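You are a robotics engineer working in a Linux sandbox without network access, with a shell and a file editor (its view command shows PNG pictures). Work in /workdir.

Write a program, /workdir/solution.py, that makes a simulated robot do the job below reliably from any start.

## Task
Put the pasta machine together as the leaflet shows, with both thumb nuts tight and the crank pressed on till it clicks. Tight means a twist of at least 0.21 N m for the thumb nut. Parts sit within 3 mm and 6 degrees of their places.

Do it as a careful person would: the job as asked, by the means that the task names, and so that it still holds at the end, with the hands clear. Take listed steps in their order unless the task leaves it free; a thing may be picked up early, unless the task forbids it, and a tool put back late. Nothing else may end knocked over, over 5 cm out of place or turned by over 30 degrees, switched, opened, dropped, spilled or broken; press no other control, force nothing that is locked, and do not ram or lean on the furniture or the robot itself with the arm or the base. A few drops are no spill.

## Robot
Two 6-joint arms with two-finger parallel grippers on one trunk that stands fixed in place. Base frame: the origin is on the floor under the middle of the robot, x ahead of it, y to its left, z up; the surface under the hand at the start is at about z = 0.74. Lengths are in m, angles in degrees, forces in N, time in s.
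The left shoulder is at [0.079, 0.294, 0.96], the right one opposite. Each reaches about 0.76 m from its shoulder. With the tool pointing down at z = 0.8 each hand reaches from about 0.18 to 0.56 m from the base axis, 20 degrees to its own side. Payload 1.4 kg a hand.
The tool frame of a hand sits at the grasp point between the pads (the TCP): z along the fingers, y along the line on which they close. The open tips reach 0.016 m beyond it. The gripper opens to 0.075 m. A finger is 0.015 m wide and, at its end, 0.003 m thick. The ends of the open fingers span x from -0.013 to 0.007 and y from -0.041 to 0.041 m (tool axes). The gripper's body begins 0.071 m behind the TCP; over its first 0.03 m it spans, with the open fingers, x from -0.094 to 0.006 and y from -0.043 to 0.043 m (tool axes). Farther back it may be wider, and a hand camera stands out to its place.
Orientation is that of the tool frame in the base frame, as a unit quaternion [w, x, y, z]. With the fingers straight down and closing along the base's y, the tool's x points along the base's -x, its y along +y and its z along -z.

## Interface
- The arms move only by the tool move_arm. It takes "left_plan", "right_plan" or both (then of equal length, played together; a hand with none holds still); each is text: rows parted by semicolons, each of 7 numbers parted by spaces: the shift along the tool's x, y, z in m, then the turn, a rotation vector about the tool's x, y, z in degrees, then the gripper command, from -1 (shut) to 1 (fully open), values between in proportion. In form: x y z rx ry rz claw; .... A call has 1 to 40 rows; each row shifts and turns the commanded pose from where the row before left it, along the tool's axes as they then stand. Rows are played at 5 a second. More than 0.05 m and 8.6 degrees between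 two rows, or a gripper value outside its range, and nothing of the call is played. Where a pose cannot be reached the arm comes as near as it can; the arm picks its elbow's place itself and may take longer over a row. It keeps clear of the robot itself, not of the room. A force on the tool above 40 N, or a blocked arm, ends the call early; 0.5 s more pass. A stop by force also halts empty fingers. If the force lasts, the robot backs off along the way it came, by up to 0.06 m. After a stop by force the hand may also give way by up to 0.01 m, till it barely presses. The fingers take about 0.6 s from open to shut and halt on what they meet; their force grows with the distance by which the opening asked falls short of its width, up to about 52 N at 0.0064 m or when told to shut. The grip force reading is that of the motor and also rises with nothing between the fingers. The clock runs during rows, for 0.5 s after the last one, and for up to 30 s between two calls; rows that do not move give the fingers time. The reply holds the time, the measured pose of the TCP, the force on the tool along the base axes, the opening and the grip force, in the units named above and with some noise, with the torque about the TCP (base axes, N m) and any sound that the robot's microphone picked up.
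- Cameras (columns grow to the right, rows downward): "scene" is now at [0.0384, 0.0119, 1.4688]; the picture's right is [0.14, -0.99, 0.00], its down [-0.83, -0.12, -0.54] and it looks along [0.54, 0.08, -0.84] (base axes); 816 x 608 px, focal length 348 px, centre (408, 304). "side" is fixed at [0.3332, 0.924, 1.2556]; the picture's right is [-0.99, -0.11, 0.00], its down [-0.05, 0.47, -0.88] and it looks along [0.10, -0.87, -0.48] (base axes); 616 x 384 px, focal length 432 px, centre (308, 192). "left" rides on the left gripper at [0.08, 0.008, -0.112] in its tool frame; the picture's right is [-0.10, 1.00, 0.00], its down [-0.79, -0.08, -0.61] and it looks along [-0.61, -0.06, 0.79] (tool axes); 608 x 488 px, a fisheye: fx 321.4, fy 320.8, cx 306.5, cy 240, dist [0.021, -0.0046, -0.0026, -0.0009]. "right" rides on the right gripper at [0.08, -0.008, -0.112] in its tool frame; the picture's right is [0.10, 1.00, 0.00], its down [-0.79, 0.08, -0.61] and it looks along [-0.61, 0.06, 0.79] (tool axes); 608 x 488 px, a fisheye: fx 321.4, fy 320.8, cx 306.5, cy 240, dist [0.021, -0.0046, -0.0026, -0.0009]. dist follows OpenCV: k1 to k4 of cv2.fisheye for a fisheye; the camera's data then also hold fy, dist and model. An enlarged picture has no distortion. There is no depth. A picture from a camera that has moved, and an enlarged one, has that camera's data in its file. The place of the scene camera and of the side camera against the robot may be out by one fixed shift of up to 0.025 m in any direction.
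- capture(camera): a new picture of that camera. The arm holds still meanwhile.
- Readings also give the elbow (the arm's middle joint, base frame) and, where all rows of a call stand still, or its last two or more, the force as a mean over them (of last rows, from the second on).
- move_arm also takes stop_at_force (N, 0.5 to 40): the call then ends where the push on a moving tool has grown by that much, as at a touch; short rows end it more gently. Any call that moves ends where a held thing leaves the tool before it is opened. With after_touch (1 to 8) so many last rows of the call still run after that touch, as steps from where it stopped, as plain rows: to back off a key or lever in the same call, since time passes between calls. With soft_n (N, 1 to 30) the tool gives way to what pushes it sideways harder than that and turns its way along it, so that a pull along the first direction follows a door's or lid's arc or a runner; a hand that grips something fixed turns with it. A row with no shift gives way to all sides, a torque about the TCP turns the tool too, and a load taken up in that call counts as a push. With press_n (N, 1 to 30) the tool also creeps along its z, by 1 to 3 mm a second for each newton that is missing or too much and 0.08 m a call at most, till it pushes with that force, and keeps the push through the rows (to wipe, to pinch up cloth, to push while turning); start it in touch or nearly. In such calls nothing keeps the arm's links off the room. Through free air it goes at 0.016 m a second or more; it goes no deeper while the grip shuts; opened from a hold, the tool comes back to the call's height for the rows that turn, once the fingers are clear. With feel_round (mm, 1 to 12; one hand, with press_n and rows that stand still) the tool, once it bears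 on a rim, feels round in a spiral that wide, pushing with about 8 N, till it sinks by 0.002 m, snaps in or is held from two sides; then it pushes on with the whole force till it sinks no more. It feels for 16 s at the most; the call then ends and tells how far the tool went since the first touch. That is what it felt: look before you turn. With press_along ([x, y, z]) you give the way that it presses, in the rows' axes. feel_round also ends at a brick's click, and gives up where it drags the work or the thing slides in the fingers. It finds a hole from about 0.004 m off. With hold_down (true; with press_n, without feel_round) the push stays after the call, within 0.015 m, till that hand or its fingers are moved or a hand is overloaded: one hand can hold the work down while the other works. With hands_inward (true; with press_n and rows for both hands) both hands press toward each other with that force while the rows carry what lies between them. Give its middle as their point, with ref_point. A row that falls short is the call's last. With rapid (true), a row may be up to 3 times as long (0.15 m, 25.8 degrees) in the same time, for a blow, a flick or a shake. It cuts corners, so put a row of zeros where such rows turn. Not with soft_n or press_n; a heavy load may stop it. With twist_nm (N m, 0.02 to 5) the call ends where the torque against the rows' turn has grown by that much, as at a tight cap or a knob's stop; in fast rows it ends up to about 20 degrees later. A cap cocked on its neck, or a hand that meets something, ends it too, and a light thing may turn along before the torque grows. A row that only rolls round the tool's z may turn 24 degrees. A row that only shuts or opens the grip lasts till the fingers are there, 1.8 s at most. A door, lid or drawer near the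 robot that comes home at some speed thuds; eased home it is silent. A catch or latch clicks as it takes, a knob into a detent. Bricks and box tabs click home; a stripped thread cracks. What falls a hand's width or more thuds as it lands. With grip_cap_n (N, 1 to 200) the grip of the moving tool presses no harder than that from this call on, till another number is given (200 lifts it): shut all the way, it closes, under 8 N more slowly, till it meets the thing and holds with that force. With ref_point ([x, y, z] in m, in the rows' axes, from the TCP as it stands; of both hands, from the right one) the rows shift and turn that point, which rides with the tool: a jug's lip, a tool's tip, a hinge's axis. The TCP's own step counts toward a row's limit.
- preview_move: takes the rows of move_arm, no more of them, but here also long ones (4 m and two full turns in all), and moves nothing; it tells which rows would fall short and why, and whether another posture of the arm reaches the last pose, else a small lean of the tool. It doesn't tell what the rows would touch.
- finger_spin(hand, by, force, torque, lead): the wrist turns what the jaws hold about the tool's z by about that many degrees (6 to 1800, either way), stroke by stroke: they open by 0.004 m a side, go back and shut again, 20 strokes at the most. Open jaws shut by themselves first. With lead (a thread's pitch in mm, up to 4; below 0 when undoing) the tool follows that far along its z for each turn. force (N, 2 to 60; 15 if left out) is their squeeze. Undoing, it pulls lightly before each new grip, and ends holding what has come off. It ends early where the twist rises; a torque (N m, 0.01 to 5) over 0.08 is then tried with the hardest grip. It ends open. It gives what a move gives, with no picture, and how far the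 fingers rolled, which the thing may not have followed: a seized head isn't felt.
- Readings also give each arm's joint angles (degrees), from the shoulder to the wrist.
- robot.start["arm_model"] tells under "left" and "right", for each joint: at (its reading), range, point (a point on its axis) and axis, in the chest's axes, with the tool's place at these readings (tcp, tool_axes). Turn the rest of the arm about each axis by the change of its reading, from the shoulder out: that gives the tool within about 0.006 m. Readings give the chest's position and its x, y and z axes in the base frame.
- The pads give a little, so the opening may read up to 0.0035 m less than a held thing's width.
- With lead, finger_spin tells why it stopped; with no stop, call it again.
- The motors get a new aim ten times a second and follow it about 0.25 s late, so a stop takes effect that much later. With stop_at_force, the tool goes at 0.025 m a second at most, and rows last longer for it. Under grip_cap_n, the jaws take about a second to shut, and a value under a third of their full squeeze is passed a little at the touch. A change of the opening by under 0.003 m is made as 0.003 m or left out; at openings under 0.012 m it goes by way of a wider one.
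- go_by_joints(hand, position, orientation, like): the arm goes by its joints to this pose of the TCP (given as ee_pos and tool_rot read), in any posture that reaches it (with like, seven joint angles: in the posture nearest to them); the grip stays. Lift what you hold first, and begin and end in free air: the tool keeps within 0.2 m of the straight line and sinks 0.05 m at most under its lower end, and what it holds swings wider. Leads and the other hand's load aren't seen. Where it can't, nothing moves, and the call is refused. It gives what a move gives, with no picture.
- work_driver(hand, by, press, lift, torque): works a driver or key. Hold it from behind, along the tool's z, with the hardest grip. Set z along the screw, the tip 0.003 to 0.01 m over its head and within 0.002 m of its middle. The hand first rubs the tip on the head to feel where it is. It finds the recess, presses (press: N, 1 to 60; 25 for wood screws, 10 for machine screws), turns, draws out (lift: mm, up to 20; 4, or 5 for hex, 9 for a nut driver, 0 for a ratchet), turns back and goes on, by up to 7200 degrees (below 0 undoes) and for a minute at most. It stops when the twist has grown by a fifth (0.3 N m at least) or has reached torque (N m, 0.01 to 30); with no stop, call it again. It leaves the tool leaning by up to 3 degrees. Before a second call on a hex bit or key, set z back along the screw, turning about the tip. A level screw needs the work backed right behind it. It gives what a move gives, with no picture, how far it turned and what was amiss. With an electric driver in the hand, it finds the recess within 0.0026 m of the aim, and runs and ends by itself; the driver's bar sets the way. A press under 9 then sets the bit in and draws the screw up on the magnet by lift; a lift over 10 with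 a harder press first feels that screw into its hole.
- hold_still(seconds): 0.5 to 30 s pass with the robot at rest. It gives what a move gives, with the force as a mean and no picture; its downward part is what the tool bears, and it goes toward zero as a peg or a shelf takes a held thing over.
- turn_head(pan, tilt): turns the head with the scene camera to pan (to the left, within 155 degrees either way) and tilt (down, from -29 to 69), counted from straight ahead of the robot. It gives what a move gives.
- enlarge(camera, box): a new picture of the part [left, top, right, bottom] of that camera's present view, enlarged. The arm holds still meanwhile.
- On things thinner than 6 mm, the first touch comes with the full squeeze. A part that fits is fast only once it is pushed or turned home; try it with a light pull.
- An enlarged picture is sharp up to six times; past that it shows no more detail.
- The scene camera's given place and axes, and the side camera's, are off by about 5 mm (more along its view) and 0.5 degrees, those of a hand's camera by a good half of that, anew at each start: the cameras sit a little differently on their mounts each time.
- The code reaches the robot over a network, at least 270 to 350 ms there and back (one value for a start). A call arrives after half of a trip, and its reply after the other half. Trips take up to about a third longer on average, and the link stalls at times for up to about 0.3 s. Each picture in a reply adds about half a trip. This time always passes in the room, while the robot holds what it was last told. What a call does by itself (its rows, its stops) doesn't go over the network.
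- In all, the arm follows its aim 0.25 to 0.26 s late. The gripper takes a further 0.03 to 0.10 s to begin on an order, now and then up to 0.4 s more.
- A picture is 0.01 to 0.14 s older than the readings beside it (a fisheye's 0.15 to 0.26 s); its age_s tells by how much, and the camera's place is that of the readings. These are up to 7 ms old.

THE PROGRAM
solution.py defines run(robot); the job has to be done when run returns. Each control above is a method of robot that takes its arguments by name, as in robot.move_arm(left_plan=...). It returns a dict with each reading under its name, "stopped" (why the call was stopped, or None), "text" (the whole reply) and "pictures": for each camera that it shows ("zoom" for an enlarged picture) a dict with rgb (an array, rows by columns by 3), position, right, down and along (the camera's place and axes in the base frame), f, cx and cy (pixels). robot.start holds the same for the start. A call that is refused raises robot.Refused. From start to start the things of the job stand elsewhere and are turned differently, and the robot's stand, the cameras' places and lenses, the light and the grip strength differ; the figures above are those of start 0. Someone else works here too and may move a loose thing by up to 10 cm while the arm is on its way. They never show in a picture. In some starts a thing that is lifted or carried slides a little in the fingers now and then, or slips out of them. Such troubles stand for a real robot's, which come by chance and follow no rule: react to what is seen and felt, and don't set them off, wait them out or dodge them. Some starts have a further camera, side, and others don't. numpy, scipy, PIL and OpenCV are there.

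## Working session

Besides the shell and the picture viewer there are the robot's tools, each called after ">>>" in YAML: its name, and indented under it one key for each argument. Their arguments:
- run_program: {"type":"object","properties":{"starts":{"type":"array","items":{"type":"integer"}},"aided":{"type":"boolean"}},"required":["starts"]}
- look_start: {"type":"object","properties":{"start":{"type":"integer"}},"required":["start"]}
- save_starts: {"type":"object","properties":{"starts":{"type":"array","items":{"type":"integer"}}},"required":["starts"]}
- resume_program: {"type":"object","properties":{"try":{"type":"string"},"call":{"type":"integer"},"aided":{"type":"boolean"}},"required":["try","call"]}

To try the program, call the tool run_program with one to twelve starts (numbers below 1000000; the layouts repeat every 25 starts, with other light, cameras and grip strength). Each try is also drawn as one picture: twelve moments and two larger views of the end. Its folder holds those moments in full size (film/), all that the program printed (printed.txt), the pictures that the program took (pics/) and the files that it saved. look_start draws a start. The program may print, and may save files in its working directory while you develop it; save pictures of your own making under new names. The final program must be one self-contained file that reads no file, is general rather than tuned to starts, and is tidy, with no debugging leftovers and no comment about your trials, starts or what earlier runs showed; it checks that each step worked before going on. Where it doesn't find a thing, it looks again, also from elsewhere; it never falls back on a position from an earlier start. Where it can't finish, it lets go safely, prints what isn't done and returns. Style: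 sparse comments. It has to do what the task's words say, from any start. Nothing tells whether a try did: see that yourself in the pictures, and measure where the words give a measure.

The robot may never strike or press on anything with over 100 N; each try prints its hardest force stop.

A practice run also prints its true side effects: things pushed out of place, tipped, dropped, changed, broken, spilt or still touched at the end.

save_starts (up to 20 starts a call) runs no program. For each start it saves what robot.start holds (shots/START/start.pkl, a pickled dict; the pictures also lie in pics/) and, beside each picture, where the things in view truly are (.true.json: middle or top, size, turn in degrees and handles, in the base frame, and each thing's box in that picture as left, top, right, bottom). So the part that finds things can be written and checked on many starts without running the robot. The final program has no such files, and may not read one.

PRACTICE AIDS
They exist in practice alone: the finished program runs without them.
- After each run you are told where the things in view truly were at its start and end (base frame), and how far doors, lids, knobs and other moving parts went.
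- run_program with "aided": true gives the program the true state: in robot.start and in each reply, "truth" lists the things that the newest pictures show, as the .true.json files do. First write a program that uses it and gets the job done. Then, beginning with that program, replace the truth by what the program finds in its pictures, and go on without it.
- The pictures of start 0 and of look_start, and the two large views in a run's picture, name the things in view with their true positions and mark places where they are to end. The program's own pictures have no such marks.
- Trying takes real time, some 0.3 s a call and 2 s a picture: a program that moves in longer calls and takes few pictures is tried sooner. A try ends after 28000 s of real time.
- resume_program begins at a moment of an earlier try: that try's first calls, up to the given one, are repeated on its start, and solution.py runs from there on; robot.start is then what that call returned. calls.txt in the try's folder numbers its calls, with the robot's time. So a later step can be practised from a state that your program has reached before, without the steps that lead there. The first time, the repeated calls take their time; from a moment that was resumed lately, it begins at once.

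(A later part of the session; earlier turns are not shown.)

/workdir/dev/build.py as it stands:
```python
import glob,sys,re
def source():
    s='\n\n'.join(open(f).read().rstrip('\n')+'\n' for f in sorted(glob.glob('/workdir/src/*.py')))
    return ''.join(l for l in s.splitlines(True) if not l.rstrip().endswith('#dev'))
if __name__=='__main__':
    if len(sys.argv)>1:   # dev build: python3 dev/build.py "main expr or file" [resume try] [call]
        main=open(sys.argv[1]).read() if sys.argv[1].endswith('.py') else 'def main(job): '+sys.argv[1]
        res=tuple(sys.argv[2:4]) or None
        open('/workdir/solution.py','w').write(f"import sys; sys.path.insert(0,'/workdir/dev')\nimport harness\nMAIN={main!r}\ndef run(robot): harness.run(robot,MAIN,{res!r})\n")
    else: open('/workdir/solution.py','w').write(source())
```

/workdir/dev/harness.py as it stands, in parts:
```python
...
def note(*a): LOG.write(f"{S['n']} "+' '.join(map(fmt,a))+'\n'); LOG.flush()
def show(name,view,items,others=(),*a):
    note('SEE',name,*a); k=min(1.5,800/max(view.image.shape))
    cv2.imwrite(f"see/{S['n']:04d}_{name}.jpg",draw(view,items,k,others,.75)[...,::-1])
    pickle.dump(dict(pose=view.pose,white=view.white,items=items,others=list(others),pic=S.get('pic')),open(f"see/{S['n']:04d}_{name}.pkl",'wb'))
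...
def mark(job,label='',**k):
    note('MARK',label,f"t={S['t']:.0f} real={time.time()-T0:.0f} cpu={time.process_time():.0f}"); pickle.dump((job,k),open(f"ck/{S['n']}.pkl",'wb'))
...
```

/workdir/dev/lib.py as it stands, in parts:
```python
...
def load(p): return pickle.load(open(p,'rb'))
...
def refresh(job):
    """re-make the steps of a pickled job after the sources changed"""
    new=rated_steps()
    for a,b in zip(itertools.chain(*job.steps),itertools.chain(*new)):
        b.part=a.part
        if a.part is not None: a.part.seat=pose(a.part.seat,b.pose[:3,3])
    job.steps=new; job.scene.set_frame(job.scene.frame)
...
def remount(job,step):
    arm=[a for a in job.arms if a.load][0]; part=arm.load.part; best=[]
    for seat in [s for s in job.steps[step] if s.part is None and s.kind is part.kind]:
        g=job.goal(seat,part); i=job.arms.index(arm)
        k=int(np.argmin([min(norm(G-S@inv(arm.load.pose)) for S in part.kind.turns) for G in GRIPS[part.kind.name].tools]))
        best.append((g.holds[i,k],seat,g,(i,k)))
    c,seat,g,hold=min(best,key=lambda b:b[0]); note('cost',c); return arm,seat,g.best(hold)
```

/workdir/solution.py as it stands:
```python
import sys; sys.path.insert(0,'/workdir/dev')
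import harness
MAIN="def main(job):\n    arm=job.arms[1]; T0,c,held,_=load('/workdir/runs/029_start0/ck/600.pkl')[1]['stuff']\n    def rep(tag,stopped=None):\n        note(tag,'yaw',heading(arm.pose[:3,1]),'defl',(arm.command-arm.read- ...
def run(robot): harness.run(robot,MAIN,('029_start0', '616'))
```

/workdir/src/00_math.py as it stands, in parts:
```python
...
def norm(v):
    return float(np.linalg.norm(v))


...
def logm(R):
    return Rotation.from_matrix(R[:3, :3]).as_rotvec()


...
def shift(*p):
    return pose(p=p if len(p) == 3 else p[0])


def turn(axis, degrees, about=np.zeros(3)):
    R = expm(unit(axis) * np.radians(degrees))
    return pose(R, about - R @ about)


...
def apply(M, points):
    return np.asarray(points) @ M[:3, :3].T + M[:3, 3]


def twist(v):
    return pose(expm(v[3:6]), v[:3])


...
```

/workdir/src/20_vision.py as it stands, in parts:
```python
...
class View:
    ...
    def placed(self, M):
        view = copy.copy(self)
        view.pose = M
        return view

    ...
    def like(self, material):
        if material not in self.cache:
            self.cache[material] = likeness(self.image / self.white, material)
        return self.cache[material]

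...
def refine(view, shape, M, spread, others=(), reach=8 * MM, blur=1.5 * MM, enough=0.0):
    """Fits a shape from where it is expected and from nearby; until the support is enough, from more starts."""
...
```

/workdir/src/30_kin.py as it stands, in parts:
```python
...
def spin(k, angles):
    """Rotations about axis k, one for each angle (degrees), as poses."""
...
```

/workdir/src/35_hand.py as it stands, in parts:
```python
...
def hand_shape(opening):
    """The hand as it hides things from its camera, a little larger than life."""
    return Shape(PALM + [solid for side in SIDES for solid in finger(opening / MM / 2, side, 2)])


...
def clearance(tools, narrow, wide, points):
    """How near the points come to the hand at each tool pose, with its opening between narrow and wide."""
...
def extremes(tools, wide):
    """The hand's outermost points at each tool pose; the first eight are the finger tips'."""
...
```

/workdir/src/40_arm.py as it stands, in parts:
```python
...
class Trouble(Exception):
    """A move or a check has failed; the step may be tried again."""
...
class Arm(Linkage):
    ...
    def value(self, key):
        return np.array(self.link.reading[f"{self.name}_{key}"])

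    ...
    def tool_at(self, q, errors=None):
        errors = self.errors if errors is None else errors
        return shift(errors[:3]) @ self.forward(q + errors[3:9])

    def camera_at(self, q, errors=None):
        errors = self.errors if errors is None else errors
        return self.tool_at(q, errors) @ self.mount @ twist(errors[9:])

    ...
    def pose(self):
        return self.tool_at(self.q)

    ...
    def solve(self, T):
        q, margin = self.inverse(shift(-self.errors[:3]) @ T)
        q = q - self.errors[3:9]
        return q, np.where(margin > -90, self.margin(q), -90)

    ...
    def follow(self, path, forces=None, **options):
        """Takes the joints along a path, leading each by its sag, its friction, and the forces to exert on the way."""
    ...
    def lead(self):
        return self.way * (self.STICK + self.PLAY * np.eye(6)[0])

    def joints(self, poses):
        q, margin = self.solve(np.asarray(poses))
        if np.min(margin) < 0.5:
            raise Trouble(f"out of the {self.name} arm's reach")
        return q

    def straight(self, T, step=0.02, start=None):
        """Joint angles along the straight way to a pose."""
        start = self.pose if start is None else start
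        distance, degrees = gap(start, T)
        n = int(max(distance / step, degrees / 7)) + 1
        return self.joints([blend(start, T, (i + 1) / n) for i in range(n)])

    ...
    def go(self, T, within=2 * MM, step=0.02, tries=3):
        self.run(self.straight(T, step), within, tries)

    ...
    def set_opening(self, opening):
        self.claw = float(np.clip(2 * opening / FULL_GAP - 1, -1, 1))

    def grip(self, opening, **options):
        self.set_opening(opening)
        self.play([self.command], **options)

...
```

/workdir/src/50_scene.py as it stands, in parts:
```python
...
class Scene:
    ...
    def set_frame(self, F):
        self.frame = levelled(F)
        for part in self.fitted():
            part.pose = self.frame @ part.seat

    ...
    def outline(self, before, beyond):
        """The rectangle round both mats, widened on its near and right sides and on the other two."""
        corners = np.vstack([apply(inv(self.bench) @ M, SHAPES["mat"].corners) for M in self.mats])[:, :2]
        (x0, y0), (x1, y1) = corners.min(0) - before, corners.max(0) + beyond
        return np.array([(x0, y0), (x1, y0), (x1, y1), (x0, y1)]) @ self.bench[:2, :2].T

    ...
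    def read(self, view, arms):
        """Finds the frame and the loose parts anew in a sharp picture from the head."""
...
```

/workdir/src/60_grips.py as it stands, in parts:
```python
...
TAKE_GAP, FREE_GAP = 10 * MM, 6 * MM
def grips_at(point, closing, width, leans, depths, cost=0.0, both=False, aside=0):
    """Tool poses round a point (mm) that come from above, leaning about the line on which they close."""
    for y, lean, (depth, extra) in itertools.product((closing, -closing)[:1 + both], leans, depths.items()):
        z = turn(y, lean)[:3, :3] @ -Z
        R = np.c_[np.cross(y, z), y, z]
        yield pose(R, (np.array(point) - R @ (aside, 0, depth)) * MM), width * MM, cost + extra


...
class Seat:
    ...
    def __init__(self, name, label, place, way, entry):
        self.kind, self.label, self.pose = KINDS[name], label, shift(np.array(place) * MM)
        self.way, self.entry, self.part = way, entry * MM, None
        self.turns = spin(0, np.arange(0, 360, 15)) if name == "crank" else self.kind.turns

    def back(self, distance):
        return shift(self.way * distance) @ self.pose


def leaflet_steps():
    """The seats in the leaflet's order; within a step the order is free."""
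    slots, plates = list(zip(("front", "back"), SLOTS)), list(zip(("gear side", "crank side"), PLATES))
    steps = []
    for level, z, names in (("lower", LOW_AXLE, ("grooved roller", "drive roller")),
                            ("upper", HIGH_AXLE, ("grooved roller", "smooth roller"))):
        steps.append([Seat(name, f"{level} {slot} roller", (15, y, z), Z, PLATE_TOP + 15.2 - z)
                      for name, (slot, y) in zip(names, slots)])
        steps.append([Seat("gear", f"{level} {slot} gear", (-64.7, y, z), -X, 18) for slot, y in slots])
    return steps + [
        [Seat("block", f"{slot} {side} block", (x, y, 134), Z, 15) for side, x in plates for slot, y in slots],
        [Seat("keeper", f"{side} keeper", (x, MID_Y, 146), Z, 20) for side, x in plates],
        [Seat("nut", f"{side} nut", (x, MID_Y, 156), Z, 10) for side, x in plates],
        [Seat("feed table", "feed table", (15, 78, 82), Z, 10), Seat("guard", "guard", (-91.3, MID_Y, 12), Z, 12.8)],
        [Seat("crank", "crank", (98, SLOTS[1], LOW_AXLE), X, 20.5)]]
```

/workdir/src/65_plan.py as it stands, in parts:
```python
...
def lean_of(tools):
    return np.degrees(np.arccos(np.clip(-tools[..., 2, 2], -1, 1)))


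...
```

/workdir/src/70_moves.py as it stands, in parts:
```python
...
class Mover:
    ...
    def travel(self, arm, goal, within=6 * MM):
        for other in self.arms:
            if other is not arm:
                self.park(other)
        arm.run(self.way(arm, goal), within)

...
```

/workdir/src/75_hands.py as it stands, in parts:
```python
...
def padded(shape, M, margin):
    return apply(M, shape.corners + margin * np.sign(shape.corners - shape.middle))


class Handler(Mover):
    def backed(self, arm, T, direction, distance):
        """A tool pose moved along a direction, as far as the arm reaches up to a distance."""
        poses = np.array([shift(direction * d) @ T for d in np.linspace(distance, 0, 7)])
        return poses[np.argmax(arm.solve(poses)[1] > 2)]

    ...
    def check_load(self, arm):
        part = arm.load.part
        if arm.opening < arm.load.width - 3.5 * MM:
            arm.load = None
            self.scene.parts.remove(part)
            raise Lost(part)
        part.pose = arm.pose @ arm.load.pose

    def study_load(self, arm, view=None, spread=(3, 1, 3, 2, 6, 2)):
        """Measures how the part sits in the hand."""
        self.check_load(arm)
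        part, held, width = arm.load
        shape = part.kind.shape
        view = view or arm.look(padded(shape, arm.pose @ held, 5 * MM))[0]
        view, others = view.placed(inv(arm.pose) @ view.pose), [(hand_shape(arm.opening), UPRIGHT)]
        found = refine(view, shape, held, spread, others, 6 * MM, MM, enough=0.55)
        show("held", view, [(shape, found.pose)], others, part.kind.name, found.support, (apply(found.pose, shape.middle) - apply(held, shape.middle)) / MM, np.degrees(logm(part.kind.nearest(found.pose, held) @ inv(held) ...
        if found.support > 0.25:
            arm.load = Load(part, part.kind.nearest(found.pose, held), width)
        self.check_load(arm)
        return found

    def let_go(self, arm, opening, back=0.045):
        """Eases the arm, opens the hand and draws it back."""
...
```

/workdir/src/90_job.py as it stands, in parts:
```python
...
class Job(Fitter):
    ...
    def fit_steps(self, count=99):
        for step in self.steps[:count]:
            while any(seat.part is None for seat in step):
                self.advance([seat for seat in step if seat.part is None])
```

```bash
cd /workdir
cat > src/80_fit.py <<'E'
# ---------------------------------------------------------------- putting a part into its seat

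CUBE = np.array(list(itertools.product(SIDES, repeat=3)))


def landmarks(arm, machine, F, place, others):
    """Points round a place in the machine, and the nearest of its edges that the hand's camera sees."""
    lens = arm.lens.placed(arm.camera_at(arm.q))
    points = outline(lens, machine, F, [(hand_shape(arm.opening), arm.pose), *others], step=8).points
    nearest = np.argsort(np.linalg.norm(points - place, axis=1))[:70]
    return apply(F, np.vstack([place + 0.025 * CUBE, points[nearest]]))


class Approach:
    """A held part on its way into a seat, with the frame as this hand's camera places it."""

    def __init__(self, job, arm, seat, option):
        self.job, self.arm, self.seat, self.frame = job, arm, seat, job.scene.frame
        self.tool, self.like = seat.options.tools[option], seat.options.parts[option]

    @property
    def place(self):
        return self.seat.kind.nearest(self.like, self.tool @ self.arm.load.pose)

    def aim(self, distance, aside=np.zeros(3), yaw=0):
        """The tool pose that holds the part at a distance from its seat."""
        turned = turn(self.seat.way, yaw, self.like[:3, 3])
        return self.frame @ shift(self.seat.way * distance + aside) @ turned @ self.place @ inv(self.arm.load.pose)

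    def offset(self):
        """How far the part is from its seat along the way in, and how far to the side."""
        away = (inv(self.frame) @ self.arm.pose @ self.arm.load.pose)[:3, 3] - self.like[:3, 3]
        return away @ self.seat.way, away - (away @ self.seat.way) * self.seat.way

    def look(self, first=False):
        """Measures anew where the machine stands and how the part sits in the hand."""
        arm, part = self.arm, self.arm.load.part
        machine, others = self.job.scene.machine(self.frame)
        around = landmarks(arm, machine, self.frame, self.seat.back(self.seat.entry)[:3, 3], [part.body, *others])
        view, hand = arm.look(np.vstack([around, padded(part.kind.shape, arm.pose @ arm.load.pose, 5 * MM)]))
        self.job.study_load(arm, view, [(machine, self.frame), *others])
        spread, reach = ((8, 8, 1, 0.3, 0.3, 1.5), 0.015) if first else ((0.5, 0.5, 0.3, 0.1, 0.1, 0.3), 3 * MM)
        found = refine(view, machine, self.frame, spread, [hand, part.body, *others], reach, 1.2 * MM, 0.3 * first)
        seat = self.seat.pose[:3, 3]  #dev
        show("aim", view, [(machine, found.pose), part.body], [hand, *others], found.support, (apply(found.pose, seat) - apply(self.frame, seat)) / MM, np.degrees(logm(found.pose @ inv(self.frame))))  #dev
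        if found.support > 0.25:
            self.frame = found.pose
        elif first:
            raise Trouble("the frame is not where it was")

    def advance(self, *legs, step=0.004):
        poses, path = [self.arm.pose, *(self.aim(*leg) for leg in legs)], []
        for start, end in zip(poses, poses[1:]):
            path += list(self.arm.straight(end, step, start))
        stopped = self.arm.follow(path)
        self.job.check_load(self.arm)
        if stopped:
            raise Trouble(f"the {self.arm.name} arm was stopped: {stopped}")
        return self.offset()

    def spiral(self, turn_number):
        across = np.cross(self.seat.way, Y)
        return 0.55 * MM * np.sqrt(turn_number) * (across * np.cos(2.4 * turn_number) + Y * np.sin(2.4 * turn_number))

    def feed(self, pecks=20):
        """Pushes the part in gently; where it is caught, lifts it and tries a little to the side."""
        level, stroke, misses, lag = self.seat.entry + MM, 8 * MM, 0, np.zeros(3)
        for _ in range(pecks + 8):
            aside, yaw = self.spiral(misses), 0.25 * np.sqrt(misses) * np.sin(1.7 * misses)
            goal, lifts = max(level - stroke, -5 * MM), [(level + 5 * MM, aside + lag, yaw)] * (stroke < 0.01)
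            reached, landed = self.advance(*lifts, (goal, aside + lag, yaw))
            note("peck", misses, level / MM, goal / MM, "->", reached / MM, aside / MM, landed / MM, np.degrees(logm(inv(self.frame) @ self.arm.pose @ self.arm.load.pose @ inv(self.place))))  #dev
            if reached < 2.2 * MM:
                self.look()
                reached = self.offset()[0]
                note("home?", reached / MM, self.offset()[1] / MM)  #dev
                if reached < 2.8 * MM:
                    return
            if reached < goal + 3.5 * MM:
                level, stroke = reached, 0.018
                continue
            level, stroke, misses = reached, 7 * MM, misses + 1
            lag = lag + 0.4 * np.clip(aside - landed, -1.5 * MM, 1.5 * MM)
            if misses % 4 == 0:
                self.look()
                level = self.offset()[0]
        raise Trouble(f"the {self.seat.label} does not go in")

    def thread(self):
        """Sets a nut on its stud and turns it a little, until a light pull no longer lifts it."""
        above = self.seat.entry + 4 * MM
        start, end = max(((12, -12), (24, 0), (0, -24), (4, -4)), key=lambda yaws: min(3, *self.arm.solve(
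            np.array([self.aim(above, yaw=yaw) for yaw in yaws]))[1]))
        for misses in range(12):
            aside = 1.5 * self.spiral(misses)
            down = self.advance((above, aside, start), (MM, aside, start), (MM, aside, end), step=0.003)[0]
            up = self.advance((down + 9 * MM, aside, end))[0]
            note("thread", misses, down / MM, up / MM, self.offset()[1] / MM)  #dev
            if up < down + 3.5 * MM and down < self.seat.entry - 2 * MM:
                return
            if misses % 3 == 2:
                self.look()
        raise Trouble(f"the {self.seat.label} does not take")


class Fitter(Handler):
    def mount(self, arm, seat, option):
        """Brings the held part before its seat, lines it up by the hand's camera and pushes it home."""
        approach, part = Approach(self, arm, seat, option), arm.load.part
        self.travel(arm, arm.joints(self.backed(arm, approach.aim(seat.entry + 0.014), Z, 0.025)), 3 * MM)
        approach.look(True)
        self.scene.set_frame(approach.frame)
        arm.go(approach.aim(seat.entry + 0.014), 1.5 * MM)
        arm.go(approach.aim(seat.entry + 6 * MM), MM, 0.004, 2)
        note("hover", approach.offset()[0] / MM, approach.offset()[1] / MM, arm.sag)  #dev
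        approach.look()
        mark(self, "hover", approach=approach)  #dev
        approach.thread() if seat.kind.name == "nut" else approach.feed()
        place, opening = approach.place, arm.load.width + FREE_GAP + MM
        arm.load = None
        arm.follow([arm.q])
        self.let_go(arm, opening)
        part.seat, seat.part = place, part
        self.scene.set_frame(approach.frame)
        self.inspect(arm, seat)

    def inspect(self, arm, seat, expected=0.0):
        """The pose of a fitted part in the frame as the hand's camera shows it, and the support for that."""
        part, shape, F = seat.part, seat.kind.shape, self.scene.frame
        machine, others = self.scene.machine(F, part)
        place = shift(seat.way * expected) @ part.seat
        around = landmarks(arm, machine, F, seat.pose[:3, 3], [(shape, F @ place), *others])
        view, hand = arm.look(np.vstack([around, padded(shape, F @ place, 5 * MM)]))
        G = refine(view, machine, F, (3, 3, 0.5, 0.2, 0.2, 1), [hand, (shape, F @ place), *others], 5 * MM, 1.2 * MM).pose
        others = [hand, (machine, G), *self.scene.machine(G, part)[1]]
        found = refine(view, shape, G @ place, np.r_[[1.5] * 2, 2.5, [3] * 3], others, 6 * MM, MM, 0.4)
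        M = seat.kind.nearest(inv(G) @ found.pose, part.seat)
        show("seated", view, [(shape, found.pose), (machine, G)], [hand, *others[2:]], seat.label, found.support, (M - part.seat)[:3, 3] / MM, np.degrees(logm(M @ inv(part.seat))))  #dev
        return G, M, found.support

    def stroke_for(self, seat):
        """The arm, and the tool poses in the frame, for the longest stroke that turns a nut clockwise."""
        scene, best = self.scene, (0, None, None)
        points = scene.points(apply(scene.frame, seat.pose[:3, 3]), seat.part)
        for G, width, _ in grips_at((0, 0, 11.5), Y, 27, np.arange(-45, 46, 7.5), {10: 0}):
            G = shift(max(3.5 * MM - extremes(G[None], width)[0, :8, 2].min(), 0) * Z) @ G
            tools = seat.pose @ spin(2, np.arange(0, -360, -7.5)) @ G
            free = clearance(scene.frame @ tools, width, width + 0.016, points) > 2 * MM
            for arm in self.arms:
                ok = np.tile(free & (arm.solve(scene.frame @ tools)[1] > 4), 2)
                for good, run in itertools.groupby(range(len(ok)), ok.__getitem__):
                    run = np.array(list(run)) % len(tools)
                    worth = good * min(len(run), 27) * (1 - lean_of(G) / 90) / (1 + norm(arm.pose[:3, 3] - seat.part.middle))
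                    if worth > best[0] and len(run) > 2:
                        best = (worth, arm, tools[run[max(len(run) - 27, 0) // 2:][:27]])
        if best[1] is None:
            raise Trouble(f"no hand can turn the {seat.label}")
        return best[1:]

    def tighten(self, seat):
        """Runs a nut down stroke by stroke, until the wrist's give shows about 0.45 N m or the fingers slip."""
        arm, tools = self.stroke_for(seat)
        wide, middle = 0.043, len(tools) // 2
        note("stroke", arm.name, len(tools) * 7.5, lean_of(tools[0]))  #dev
        arm.set_opening(wide)
        self.travel(arm, arm.joints(self.backed(arm, self.scene.frame @ tools[middle], Z, 0.04)), 3 * MM)
        G, M, support = self.inspect(arm, seat, 3 * MM)
        centre = np.clip((M - seat.pose)[:3, 3], -MM, MM) * (X + Y) * (support > 0.35)
        path = arm.joints(G @ shift(centre) @ tools)
        arm.go(arm.tool_at(path[middle]), step=0.012)
        at, turned, strained, peak = middle, 0, 0, 0.0
        while turned < 2900 and strained < 150 and peak < 0.45:
            arm.run(path[at::-1], 1.5 * MM, 2)
            arm.grip(0)
            if not 0.022 < arm.opening < 0.030:
                self.let_go(arm, wide)
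                raise Trouble(f"the {seat.label} was not gripped")
            at, idle = 0, arm.twist()
            while at < len(path) - 1 and strained < 150 and peak < 0.45:
                steps = path[at + 1:at + (3 if strained else 6)]
                arm.follow(steps)
                at, turned, torque = at + len(steps), turned + 7.5 * len(steps), arm.twist() / -tools[0, 2, 2]
                note("turn", turned, torque, idle, arm.opening / MM, arm.value("ft_torque")[2], (arm.pose - arm.tool_at(path[at]))[:3, 3] / MM)  #dev
                if turned > 900 or torque > 0.3:
                    peak, strained = max(peak, torque), strained + 7.5 * len(steps) * bool(strained or torque > 0.22)
            arm.grip(wide)
        self.let_go(arm, wide)
        _, M, support = self.inspect(arm, seat)
        note("tightened", turned, strained, peak)  #dev
        if peak < 0.3 or (support > 0.35 and (M - seat.pose)[2, 3] > 2.5 * MM):
            raise Trouble(f"the {seat.label} is not tight")
        seat.tight = True
E
python3 - <<'E'
p='/workdir/src/40_arm.py'; s=open(p).read()
s=s.replace('''    def joints(self, poses):''','''    def twist(self):
        """The torque about the roll joint, by how far it trails its command."""
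        return float(((self.command - self.read - self.sag - self.lead()) * self.STIFFNESS)[5])

    def joints(self, poses):''')
open(p,'w').write(s)
p='/workdir/src/75_hands.py'; s=open(p).read()
s=s.replace("def study_load(self, arm, view=None, spread=(3, 1, 3, 2, 6, 2)):","def study_load(self, arm, view=None, bodies=()):")
s=s.replace('''        view, others = view.placed(inv(arm.pose) @ view.pose), [(hand_shape(arm.opening), UPRIGHT)]
        found = refine(view, shape, held, spread, others,''','''        view = view.placed(inv(arm.pose) @ view.pose)
        others = [(hand_shape(arm.opening), UPRIGHT), *((other, inv(arm.pose) @ M) for other, M in bodies)]
        found = refine(view, shape, held, (3, 1, 3, 2, 6, 2), others,''')
open(p,'w').write(s)
p='/workdir/src/60_grips.py'; s=open(p).read()
s=s.replace("self.way, self.entry, self.part = way, entry * MM, None","self.way, self.entry, self.part, self.tight = way, entry * MM, None, name != \"nut\"")
s=s.replace("(x, MID_Y, 156), Z, 10)","(x, MID_Y, 155.6), Z, 10)")
open(p,'w').write(s)
p='/workdir/src/90_job.py'; s=open(p).read()
s=s.replace('''            while any(seat.part is None for seat in step):
                self.advance([seat for seat in step if seat.part is None])''','''            while any(seat.part is None or not seat.tight for seat in step):
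                slack = [seat for seat in step if seat.part and not seat.tight]
                self.tighten(slack[0]) if slack else self.advance([seat for seat in step if seat.part is None])''')
open(p,'w').write(s)
E
cat > dev/m2.py <<'E'
def main(job):
    refresh(job); job.mount(*remount(job,6))
    for i in range(3):
        try: job.fit_steps(8); break
        except Trouble as t:
            note('TROUBLE',t)
            if any(a.load for a in job.arms): break
E
python3 dev/build.py dev/m2.py 026_start0 525
```

```text
(no output)
```

>>> resume_program:
  try: "026_start0"
  call: 525

```text
start 0: the program ran to its end; ended at 1601 s after 340 calls; force stops 0; side effects: none; picture: runs/031_start0/film.png
truly, at the start (base frame, m): pasta machine frame middle [0.523, 0.063, 0.823], turned -84.0 degrees; drive roller middle [0.452, 0.382, 0.769], turned 1.0 degrees; smooth roller middle [0.514, 0.39, 0.769], turned 1.0 degrees; grooved roller middle [0.576, 0.391, 0.769], turned 1.0 degrees; grooved roller middle [0.638, 0.392, 0.769], turned 1.0 degrees; gear middle [0.372, 0.493, 0.764], turned 1.0 degrees; gear middle [0.373, 0.441, 0.764], turned 1.0 degrees; gear middle [0.374, 0.389, 0.764], turned 1.0 degrees; gear middle [0.375, 0.337, 0.764], turned 1.0 degrees; bearing block middle [0.562, -0.267, 0.763], turned -104.0 degrees; bearing block middle [0.412, -0.158, 0.763], turned 140.0 degrees; bearing block middle [0.34, -0.199, 0.763], turned 123.0 degrees; bearing block middle [0.35, -0.097, 0.754], turned 16.0 degrees; keeper bar middle [0.611, -0.121, 0.756], turned -117.0 degrees; keeper bar middle [0.674, -0.321, 0.756], turned 156.0 degrees; feed table middle [0.482, -0.18, 0.763], turned -90.0 degrees
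truly, at the end (base frame, m): pasta machine frame middle [0.429, 0.077, 0.823], turned -106.0 degrees; drive roller middle [0.44, 0.051, 0.82], turned -16.0 degrees; smooth roller middle [0.441, 0.057, 0.851], turned 164.0 degrees; grooved roller middle [0.373, 0.076, 0.82], turned -16.0 degrees; grooved roller middle [0.372, 0.077, 0.851], turned -16.0 degrees; gear middle [0.463, 0.135, 0.85], turned -16.0 degrees; gear middle [0.394, 0.154, 0.85], turned -16.0 degrees; gear middle [0.464, 0.134, 0.82], turned -16.0 degrees; gear middle [0.395, 0.153, 0.82], turned -16.0 degrees; bearing block middle [0.46, 0.122, 0.872], turned -106.0 degrees; bearing block middle [0.355, 0.014, 0.872], turned 74.0 degrees; bearing block middle [0.424, -0.005, 0.872], turned 74.0 degrees; bearing block middle [0.391, 0.141, 0.872], turned -106.0 degrees; keeper bar middle [0.39, 0.005, 0.889], turned -106.0 degrees; keeper bar middle [0.426, 0.131, 0.889], turned 74.0 degrees; feed table middle [0.499, 0.041, 0.829], turned -106.0 degrees
```

```bash
cd /workdir; grep -v ' turn ' runs/031*/log.txt | cut -c1-200; grep ' turn ' runs/031*/log.txt | awk '{printf "%s:%s ", $3,$4} END {print ""}'
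```

```text
525 cost 1.33
527 SEE held nut 0.61 [-0.79 1.27 2.20] [0.11 0.04 -0.03]
527 SEE aim 0.39 [-0.48 0.87 0.23] [-0.42 0.54 0.08]
530 hover 15.60 [-0.36 -1.23 0.00] [-0.08 -0.44 0.07 -0.55 0.04 -0.03]
531 SEE held nut 0.69 [-0.19 0.01 0.32] [-0.02 -0.14 0.00]
531 SEE aim 0.34 [-0.17 1.35 -0.19] [0.06 -0.01 0.04]
531 MARK hover t=931 real=17 cpu=4
533 thread 0 6.08 6.81 [1.12 -0.37 0.00]
537 SEE seated crank side nut 0.62 [0.70 -0.36 6.78] [-0.22 0.20 -0.00]
537 stroke right 202.50 7.50
540 SEE seated crank side nut 0.64 [1.05 -0.64 6.46] [0.14 -0.50 0.00]
662 SEE seated crank side nut 0.57 [1.12 -0.22 0.74] [0.07 -0.22 0.00]
662 tightened 2197.50 52.50 0.58
662 plan gear side nut [0.37 0.24 0.75] 1.83 (0 1) False
666 SEE spot nut 0.60 0.69 [-2.83 -0.34 1.52] 2.00
669 at grip [0.33 0.08 0.42] [0.27 0.03 -0.80 0.70 0.02 0.17]
670 gripped 26.20 27.00 [0.99 1.12 0.25]
671 lifted 26.20 [0.31 -0.28 -0.70 0.65 0.01 -0.04] [-3.00 1.80 -1.60]
671 MARK taken t=1217 real=560 cpu=8
674 SEE held nut 0.65 [1.86 -0.29 -1.03] [0.19 0.08 0.00]
674 SEE aim 0.31 [1.83 -0.75 0.52] [0.03 0.27 -0.66]
677 hover 16.70 [0.21 -0.02 0.00] [0.24 0.35 -1.38 0.77 -0.03 0.16]
678 SEE held nut 0.66 [0.14 0.04 -0.23] [-0.10 0.04 0.00]
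678 SEE aim 0.42 [-0.10 -0.06 0.12] [0.03 -0.00 -0.04]
678 MARK hover t=1225 real=574 cpu=9
680 thread 0 5.96 6.58 [-0.50 -1.13 0.00]
684 SEE seated gear side nut 0.68 [0.54 0.34 6.68] [-0.22 -0.53 0.00]
684 MARK gear side nut t=1235 real=599 cpu=10
684 stroke left 202.50 0
686 SEE seated gear side nut 0.64 [0.21 -0.81 7.42] [-0.24 0.13 -0.00]
800 SEE seated gear side nut 0.68 [0.38 -1.02 2.42] [-0.56 -0.27 0.00]
800 tightened 2220.00 37.50 0.62
800 plan feed table [0.48 -0.18 0.76] 1.82 (1 30) False
804 SEE spot feed table 0.79 0.83 [-0.04 -0.17 -3.98] 1.06
809 at grip [0.32 0.37 -1.05] [0.99 0.21 0.17 -1.25 -0.07 1.32]
810 gripped 46.70 48.20 [0.40 0.15 -0.48]
811 lifted 46.70 [0.95 0.08 -0.24 -0.68 -0.08 1.40] [-0.50 0.60 -2.20]
811 MARK taken t=1506 real=1096 cpu=12
815 SEE held feed table 0.74 [-1.46 1.45 4.20] [0.09 0.09 0.04]
815 SEE aim 0.44 [0.15 1.03 -1.09] [-0.01 0.09 0.72]
819 hover 16.80 [-0.19 1.56 0.00] [0.66 1.69 -2.44 0.87 -0.39 0.65]
820 SEE held feed table 0.76 [-0.00 0.02 -0.05] [0.02 0.02 -0.01]
820 SEE aim 0.34 [-0.06 -0.04 -0.02] [0.05 -0.11 0.14]
820 MARK hover t=1517 real=1111 cpu=13
821 peck 0 11.00 3.00 -> 2.30 [-0.00 0.00 0.00] [0.00 -0.67 0.00] [0.00 0.08 0.20]
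822 peck 0 2.30 -5.00 -> 0.87 [-0.00 0.00 0.00] [-0.24 -0.92 0.00] [-0.16 -0.07 0.01]
823 SEE held feed table 0.75 [-0.02 0.02 0.03] [-0.03 -0.16 -0.01]
823 SEE aim 0.25 [-0.17 0.24 -0.06] [0.03 -0.09 0.14]
823 home? 0.92 [-0.10 -0.72 0.00]
827 SEE seated feed table 0.74 [0.57 -0.78 0.95] [-0.11 0.35 -0.24]
827 MARK feed table t=1526 real=1131 cpu=14
827 plan guard [0.62 0.01 0.81] 13.32 (0 35) True
831 SEE spot guard 0.72 0.66 [4.08 9.93 -0.43] 2.05
835 at grip [3.12 -0.94 1.42] [0.32 0.05 -1.73 1.45 0.19 0.29]
836 gripped 17.50 17.00 [0.31 -1.11 -0.25]
837 lifted 17.50 [0.36 -0.27 -1.12 0.62 0.25 0.36] [-2.60 1.00 -2.00]
837 MARK taken t=1552 real=1156 cpu=17
839 SEE held guard 0.81 [-1.70 0.50 -0.52] [-0.24 -0.48 0.21]
842 laid [-1.95 1.94 1.47] [2.42 1.94 0.30]
844 MARK guard t=1563 real=1168 cpu=17
844 plan guard [0.49 0.39 0.82] 0.30 (0 26) False
846 SEE spot guard 0.50 0.57 [2.91 4.60 0.47] 1.07
848 at grip [0.79 0.14 -0.71] [0.13 0.10 -0.45 0.16 0.56 0.16]
849 gripped 13.40 13.40 [0.99 0.43 0.81]
851 lifted 13.40 [0.13 -0.65 -0.66 0.41 0.38 0.15] [1.70 -0.30 -1.70]
851 MARK taken t=1576 real=1179 cpu=18
853 SEE held guard 0.70 [-1.76 -0.35 0.59] [0.34 -0.42 0.12]
853 SEE aim 0.57 [1.37 -1.53 -0.27] [-0.20 0.49 -0.95]
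855 hover 19.29 [0.18 -0.24 0.00] [0.29 -0.02 -0.83 0.43 -0.04 0.04]
856 SEE held guard 0.77 [0.96 -0.55 0.66] [1.08 1.40 0.71]
856 SEE aim 0.47 [-0.27 0.01 -0.14] [-0.07 0.02 -0.04]
856 MARK hover t=1587 real=1196 cpu=20
857 peck 0 13.80 5.80 -> 12.78 [-0.00 0.00 0.00] [2.20 3.81 0.00] [0.45 -0.27 -0.10]
858 peck 1 12.78 5.78 -> 11.00 [0.41 0.37 0.00] [2.28 3.17 0.00] [0.41 -0.38 0.16]
859 peck 2 11.00 4.00 -> 6.22 [-0.07 -0.77 0.00] [1.89 1.88 0.00] [0.52 -0.57 -0.02]
860 peck 2 6.22 -5.00 -> 1.68 [-0.07 -0.77 0.00] [2.39 2.64 0.00] [0.53 -1.12 -0.08]
861 SEE held guard 0.88 [0.42 0.07 -0.05] [-0.09 0.27 -0.18]
861 SEE aim 0.41 [0.60 -0.19 -0.45] [-0.03 0.01 0.05]
861 home? 2.28 [3.12 1.77 0.00]
865 SEE seated guard 0.76 [-0.10 -0.13 2.16] [-0.07 0.22 0.68]
865 MARK guard t=1601 real=1230 cpu=21
865 end
865 mem 187
37.50:0.0559 75.00:0.04558 112.50:0.02629 150.00:0.03509 187.50:0.06083 195.00:0.01516 232.50:0.08622 270.00:0.06249 307.50:0.05338 345.00:0.07572 382.50:0.04096 390.00:0.07004 427.50:0.05513 465.00:0.08489 502.50:0.0154 540.00:0.04317 577.50:0.07343 585.00:0.04921 622.50:0.03685 660.00:0.01374 697.50:0.06462 735.00:0.05935 772.50:0.05638 780.00:0.08736 817.50:0.08783 855.00:0.0853 892.50:0.06774 930.00:0.0532 967.50:0.0612 975.00:0.03282 1012.50:0.05847 1050.00:0.06696 1087.50:0.05398 1125.00:0.06642 1162.50:0.06044 1170.00:0.09353 1207.50:0.0494 1245.00:0.008788 1282.50:0.05358 1320.00:0.0579 1357.50:0.09454 1365.00:0.03272 1402.50:0.01536 1440.00:0.03275 1477.50:0.00184 1515.00:0.02277 1552.50:0.09309 1560.00:0.05017 1597.50:0.04126 1635.00:-0.01039 1672.50:0.03045 1710.00:0.03956 1747.50:0.04363 1755.00:0.03351 1792.50:0.05156 1830.00:-0.006419 1867.50:0.04269 1905.00:0.07159 1942.50:0.02948 1950.00:-0.001964 1987.50:0.0515 2025.00:0.06786 2062.50:0.06984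 2100.00:0.0391 2137.50:0.12 2145.00:0.17 2182.50:0.43 2197.50:0.58 37.50:0.06227 75.00:0.05139 112.50:0.05031 150.00:0.0561 187.50:0.08209 195.00:0.07467 232.50:-0.02119 270.00:-0.01646 307.50:0.03443 345.00:0.06014 382.50:0.03094 390.00:0.03848 427.50:-0.04081 465.00:0.02673 502.50:0.04574 540.00:0.02639 577.50:0.03352 585.00:0.07249 622.50:-0.006693 660.00:0.08339 697.50:0.01161 735.00:0.01923 772.50:0.04469 780.00:0.09504 817.50:-0.007777 855.00:0.04404 892.50:0.06168 930.00:0.02458 967.50:0.12 975.00:0.07099 1012.50:0.02895 1050.00:0.0364 1087.50:0.04696 1125.00:0.07597 1162.50:0.04305 1170.00:0.03556 1207.50:0.11 1245.00:0.05748 1282.50:0.08894 1320.00:0.04426 1357.50:0.08388 1365.00:0.11 1402.50:-0.02771 1440.00:0.01032 1477.50:-0.003236 1515.00:-0.02411 1552.50:0.08177 1560.00:0.12 1597.50:-0.02594 1635.00:0.01039 1672.50:0.02889 1710.00:0.0137 1747.50:-0.003055 1755.00:0.03813 1792.50:0.01037 1830.00:-0.04667 1867.50:0.03158 1905.00:0.04606 1942.50:0.03129 1950.00:0.07187 1987.50:0.03218 2025.00:-0.02966 2062.50:-0.03464 2100.00:-0.01195 2137.50:0.10 2145.00:0.15 2182.50:0.19 2220.00:0.62 
```

```bash
cd /workdir; wc -l src/*.py; ls dev runs | head -100
```

```text
    98 src/00_math.py
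   195 src/10_shape.py
   108 src/15_parts.py
   280 src/20_vision.py
   136 src/25_search.py
    70 src/30_kin.py
    67 src/35_hand.py
   203 src/40_arm.py
   206 src/50_scene.py
    77 src/60_grips.py
   184 src/65_plan.py
   113 src/67_stand.py
   161 src/70_moves.py
   176 src/75_hands.py
   192 src/80_fit.py
    86 src/90_job.py
  2352 total
dev:
__pycache__
armerr.py
backlash.py
base0.py
bench.py
build.py
cams.py
colours.py
exp0.py
fakesim.py
fit3.py
fit4.py
fit_finger.py
fit_frame.py
fit_frame2.py
fit_guard.py
fitparts.py
harness.py
lib.py
m1.py
m2.py
maps.py
models.py
mont.py
old_vision.py
plot.py
rect.py
see.py
shapefit.py
t_bench.py
t_crop.py
t_grips.py
t_parts.py
t_plan.py
t_refine.py
t_scene.py
t_stand.py
track.pkl

runs:
003_start0
004_start0
005_start0
006_start0
007_start0
007_start1
007_start10
007_start11
007_start2
007_start3
007_start4
007_start5
007_start6
007_start7
007_start8
007_start9
008_start23
008_start31
008_start6
009_start3
010_start0
011_start23
011_start6
012_start6
013_start12
013_start13
013_start14
013_start15
013_start16
013_start17
013_start18
013_start19
013_start20
013_start21
013_start22
013_start24
014_start0
014_start23
014_start4
015_start0
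015_start23
015_start4
016_start0
016_start4
017_start0
018_start0
019_start0
020_start0
021_start0
022_start0
023_start0
024_start0
025_start0
026_start0
027_start0
028_start0
029_start0
030_start0
031_start0
```

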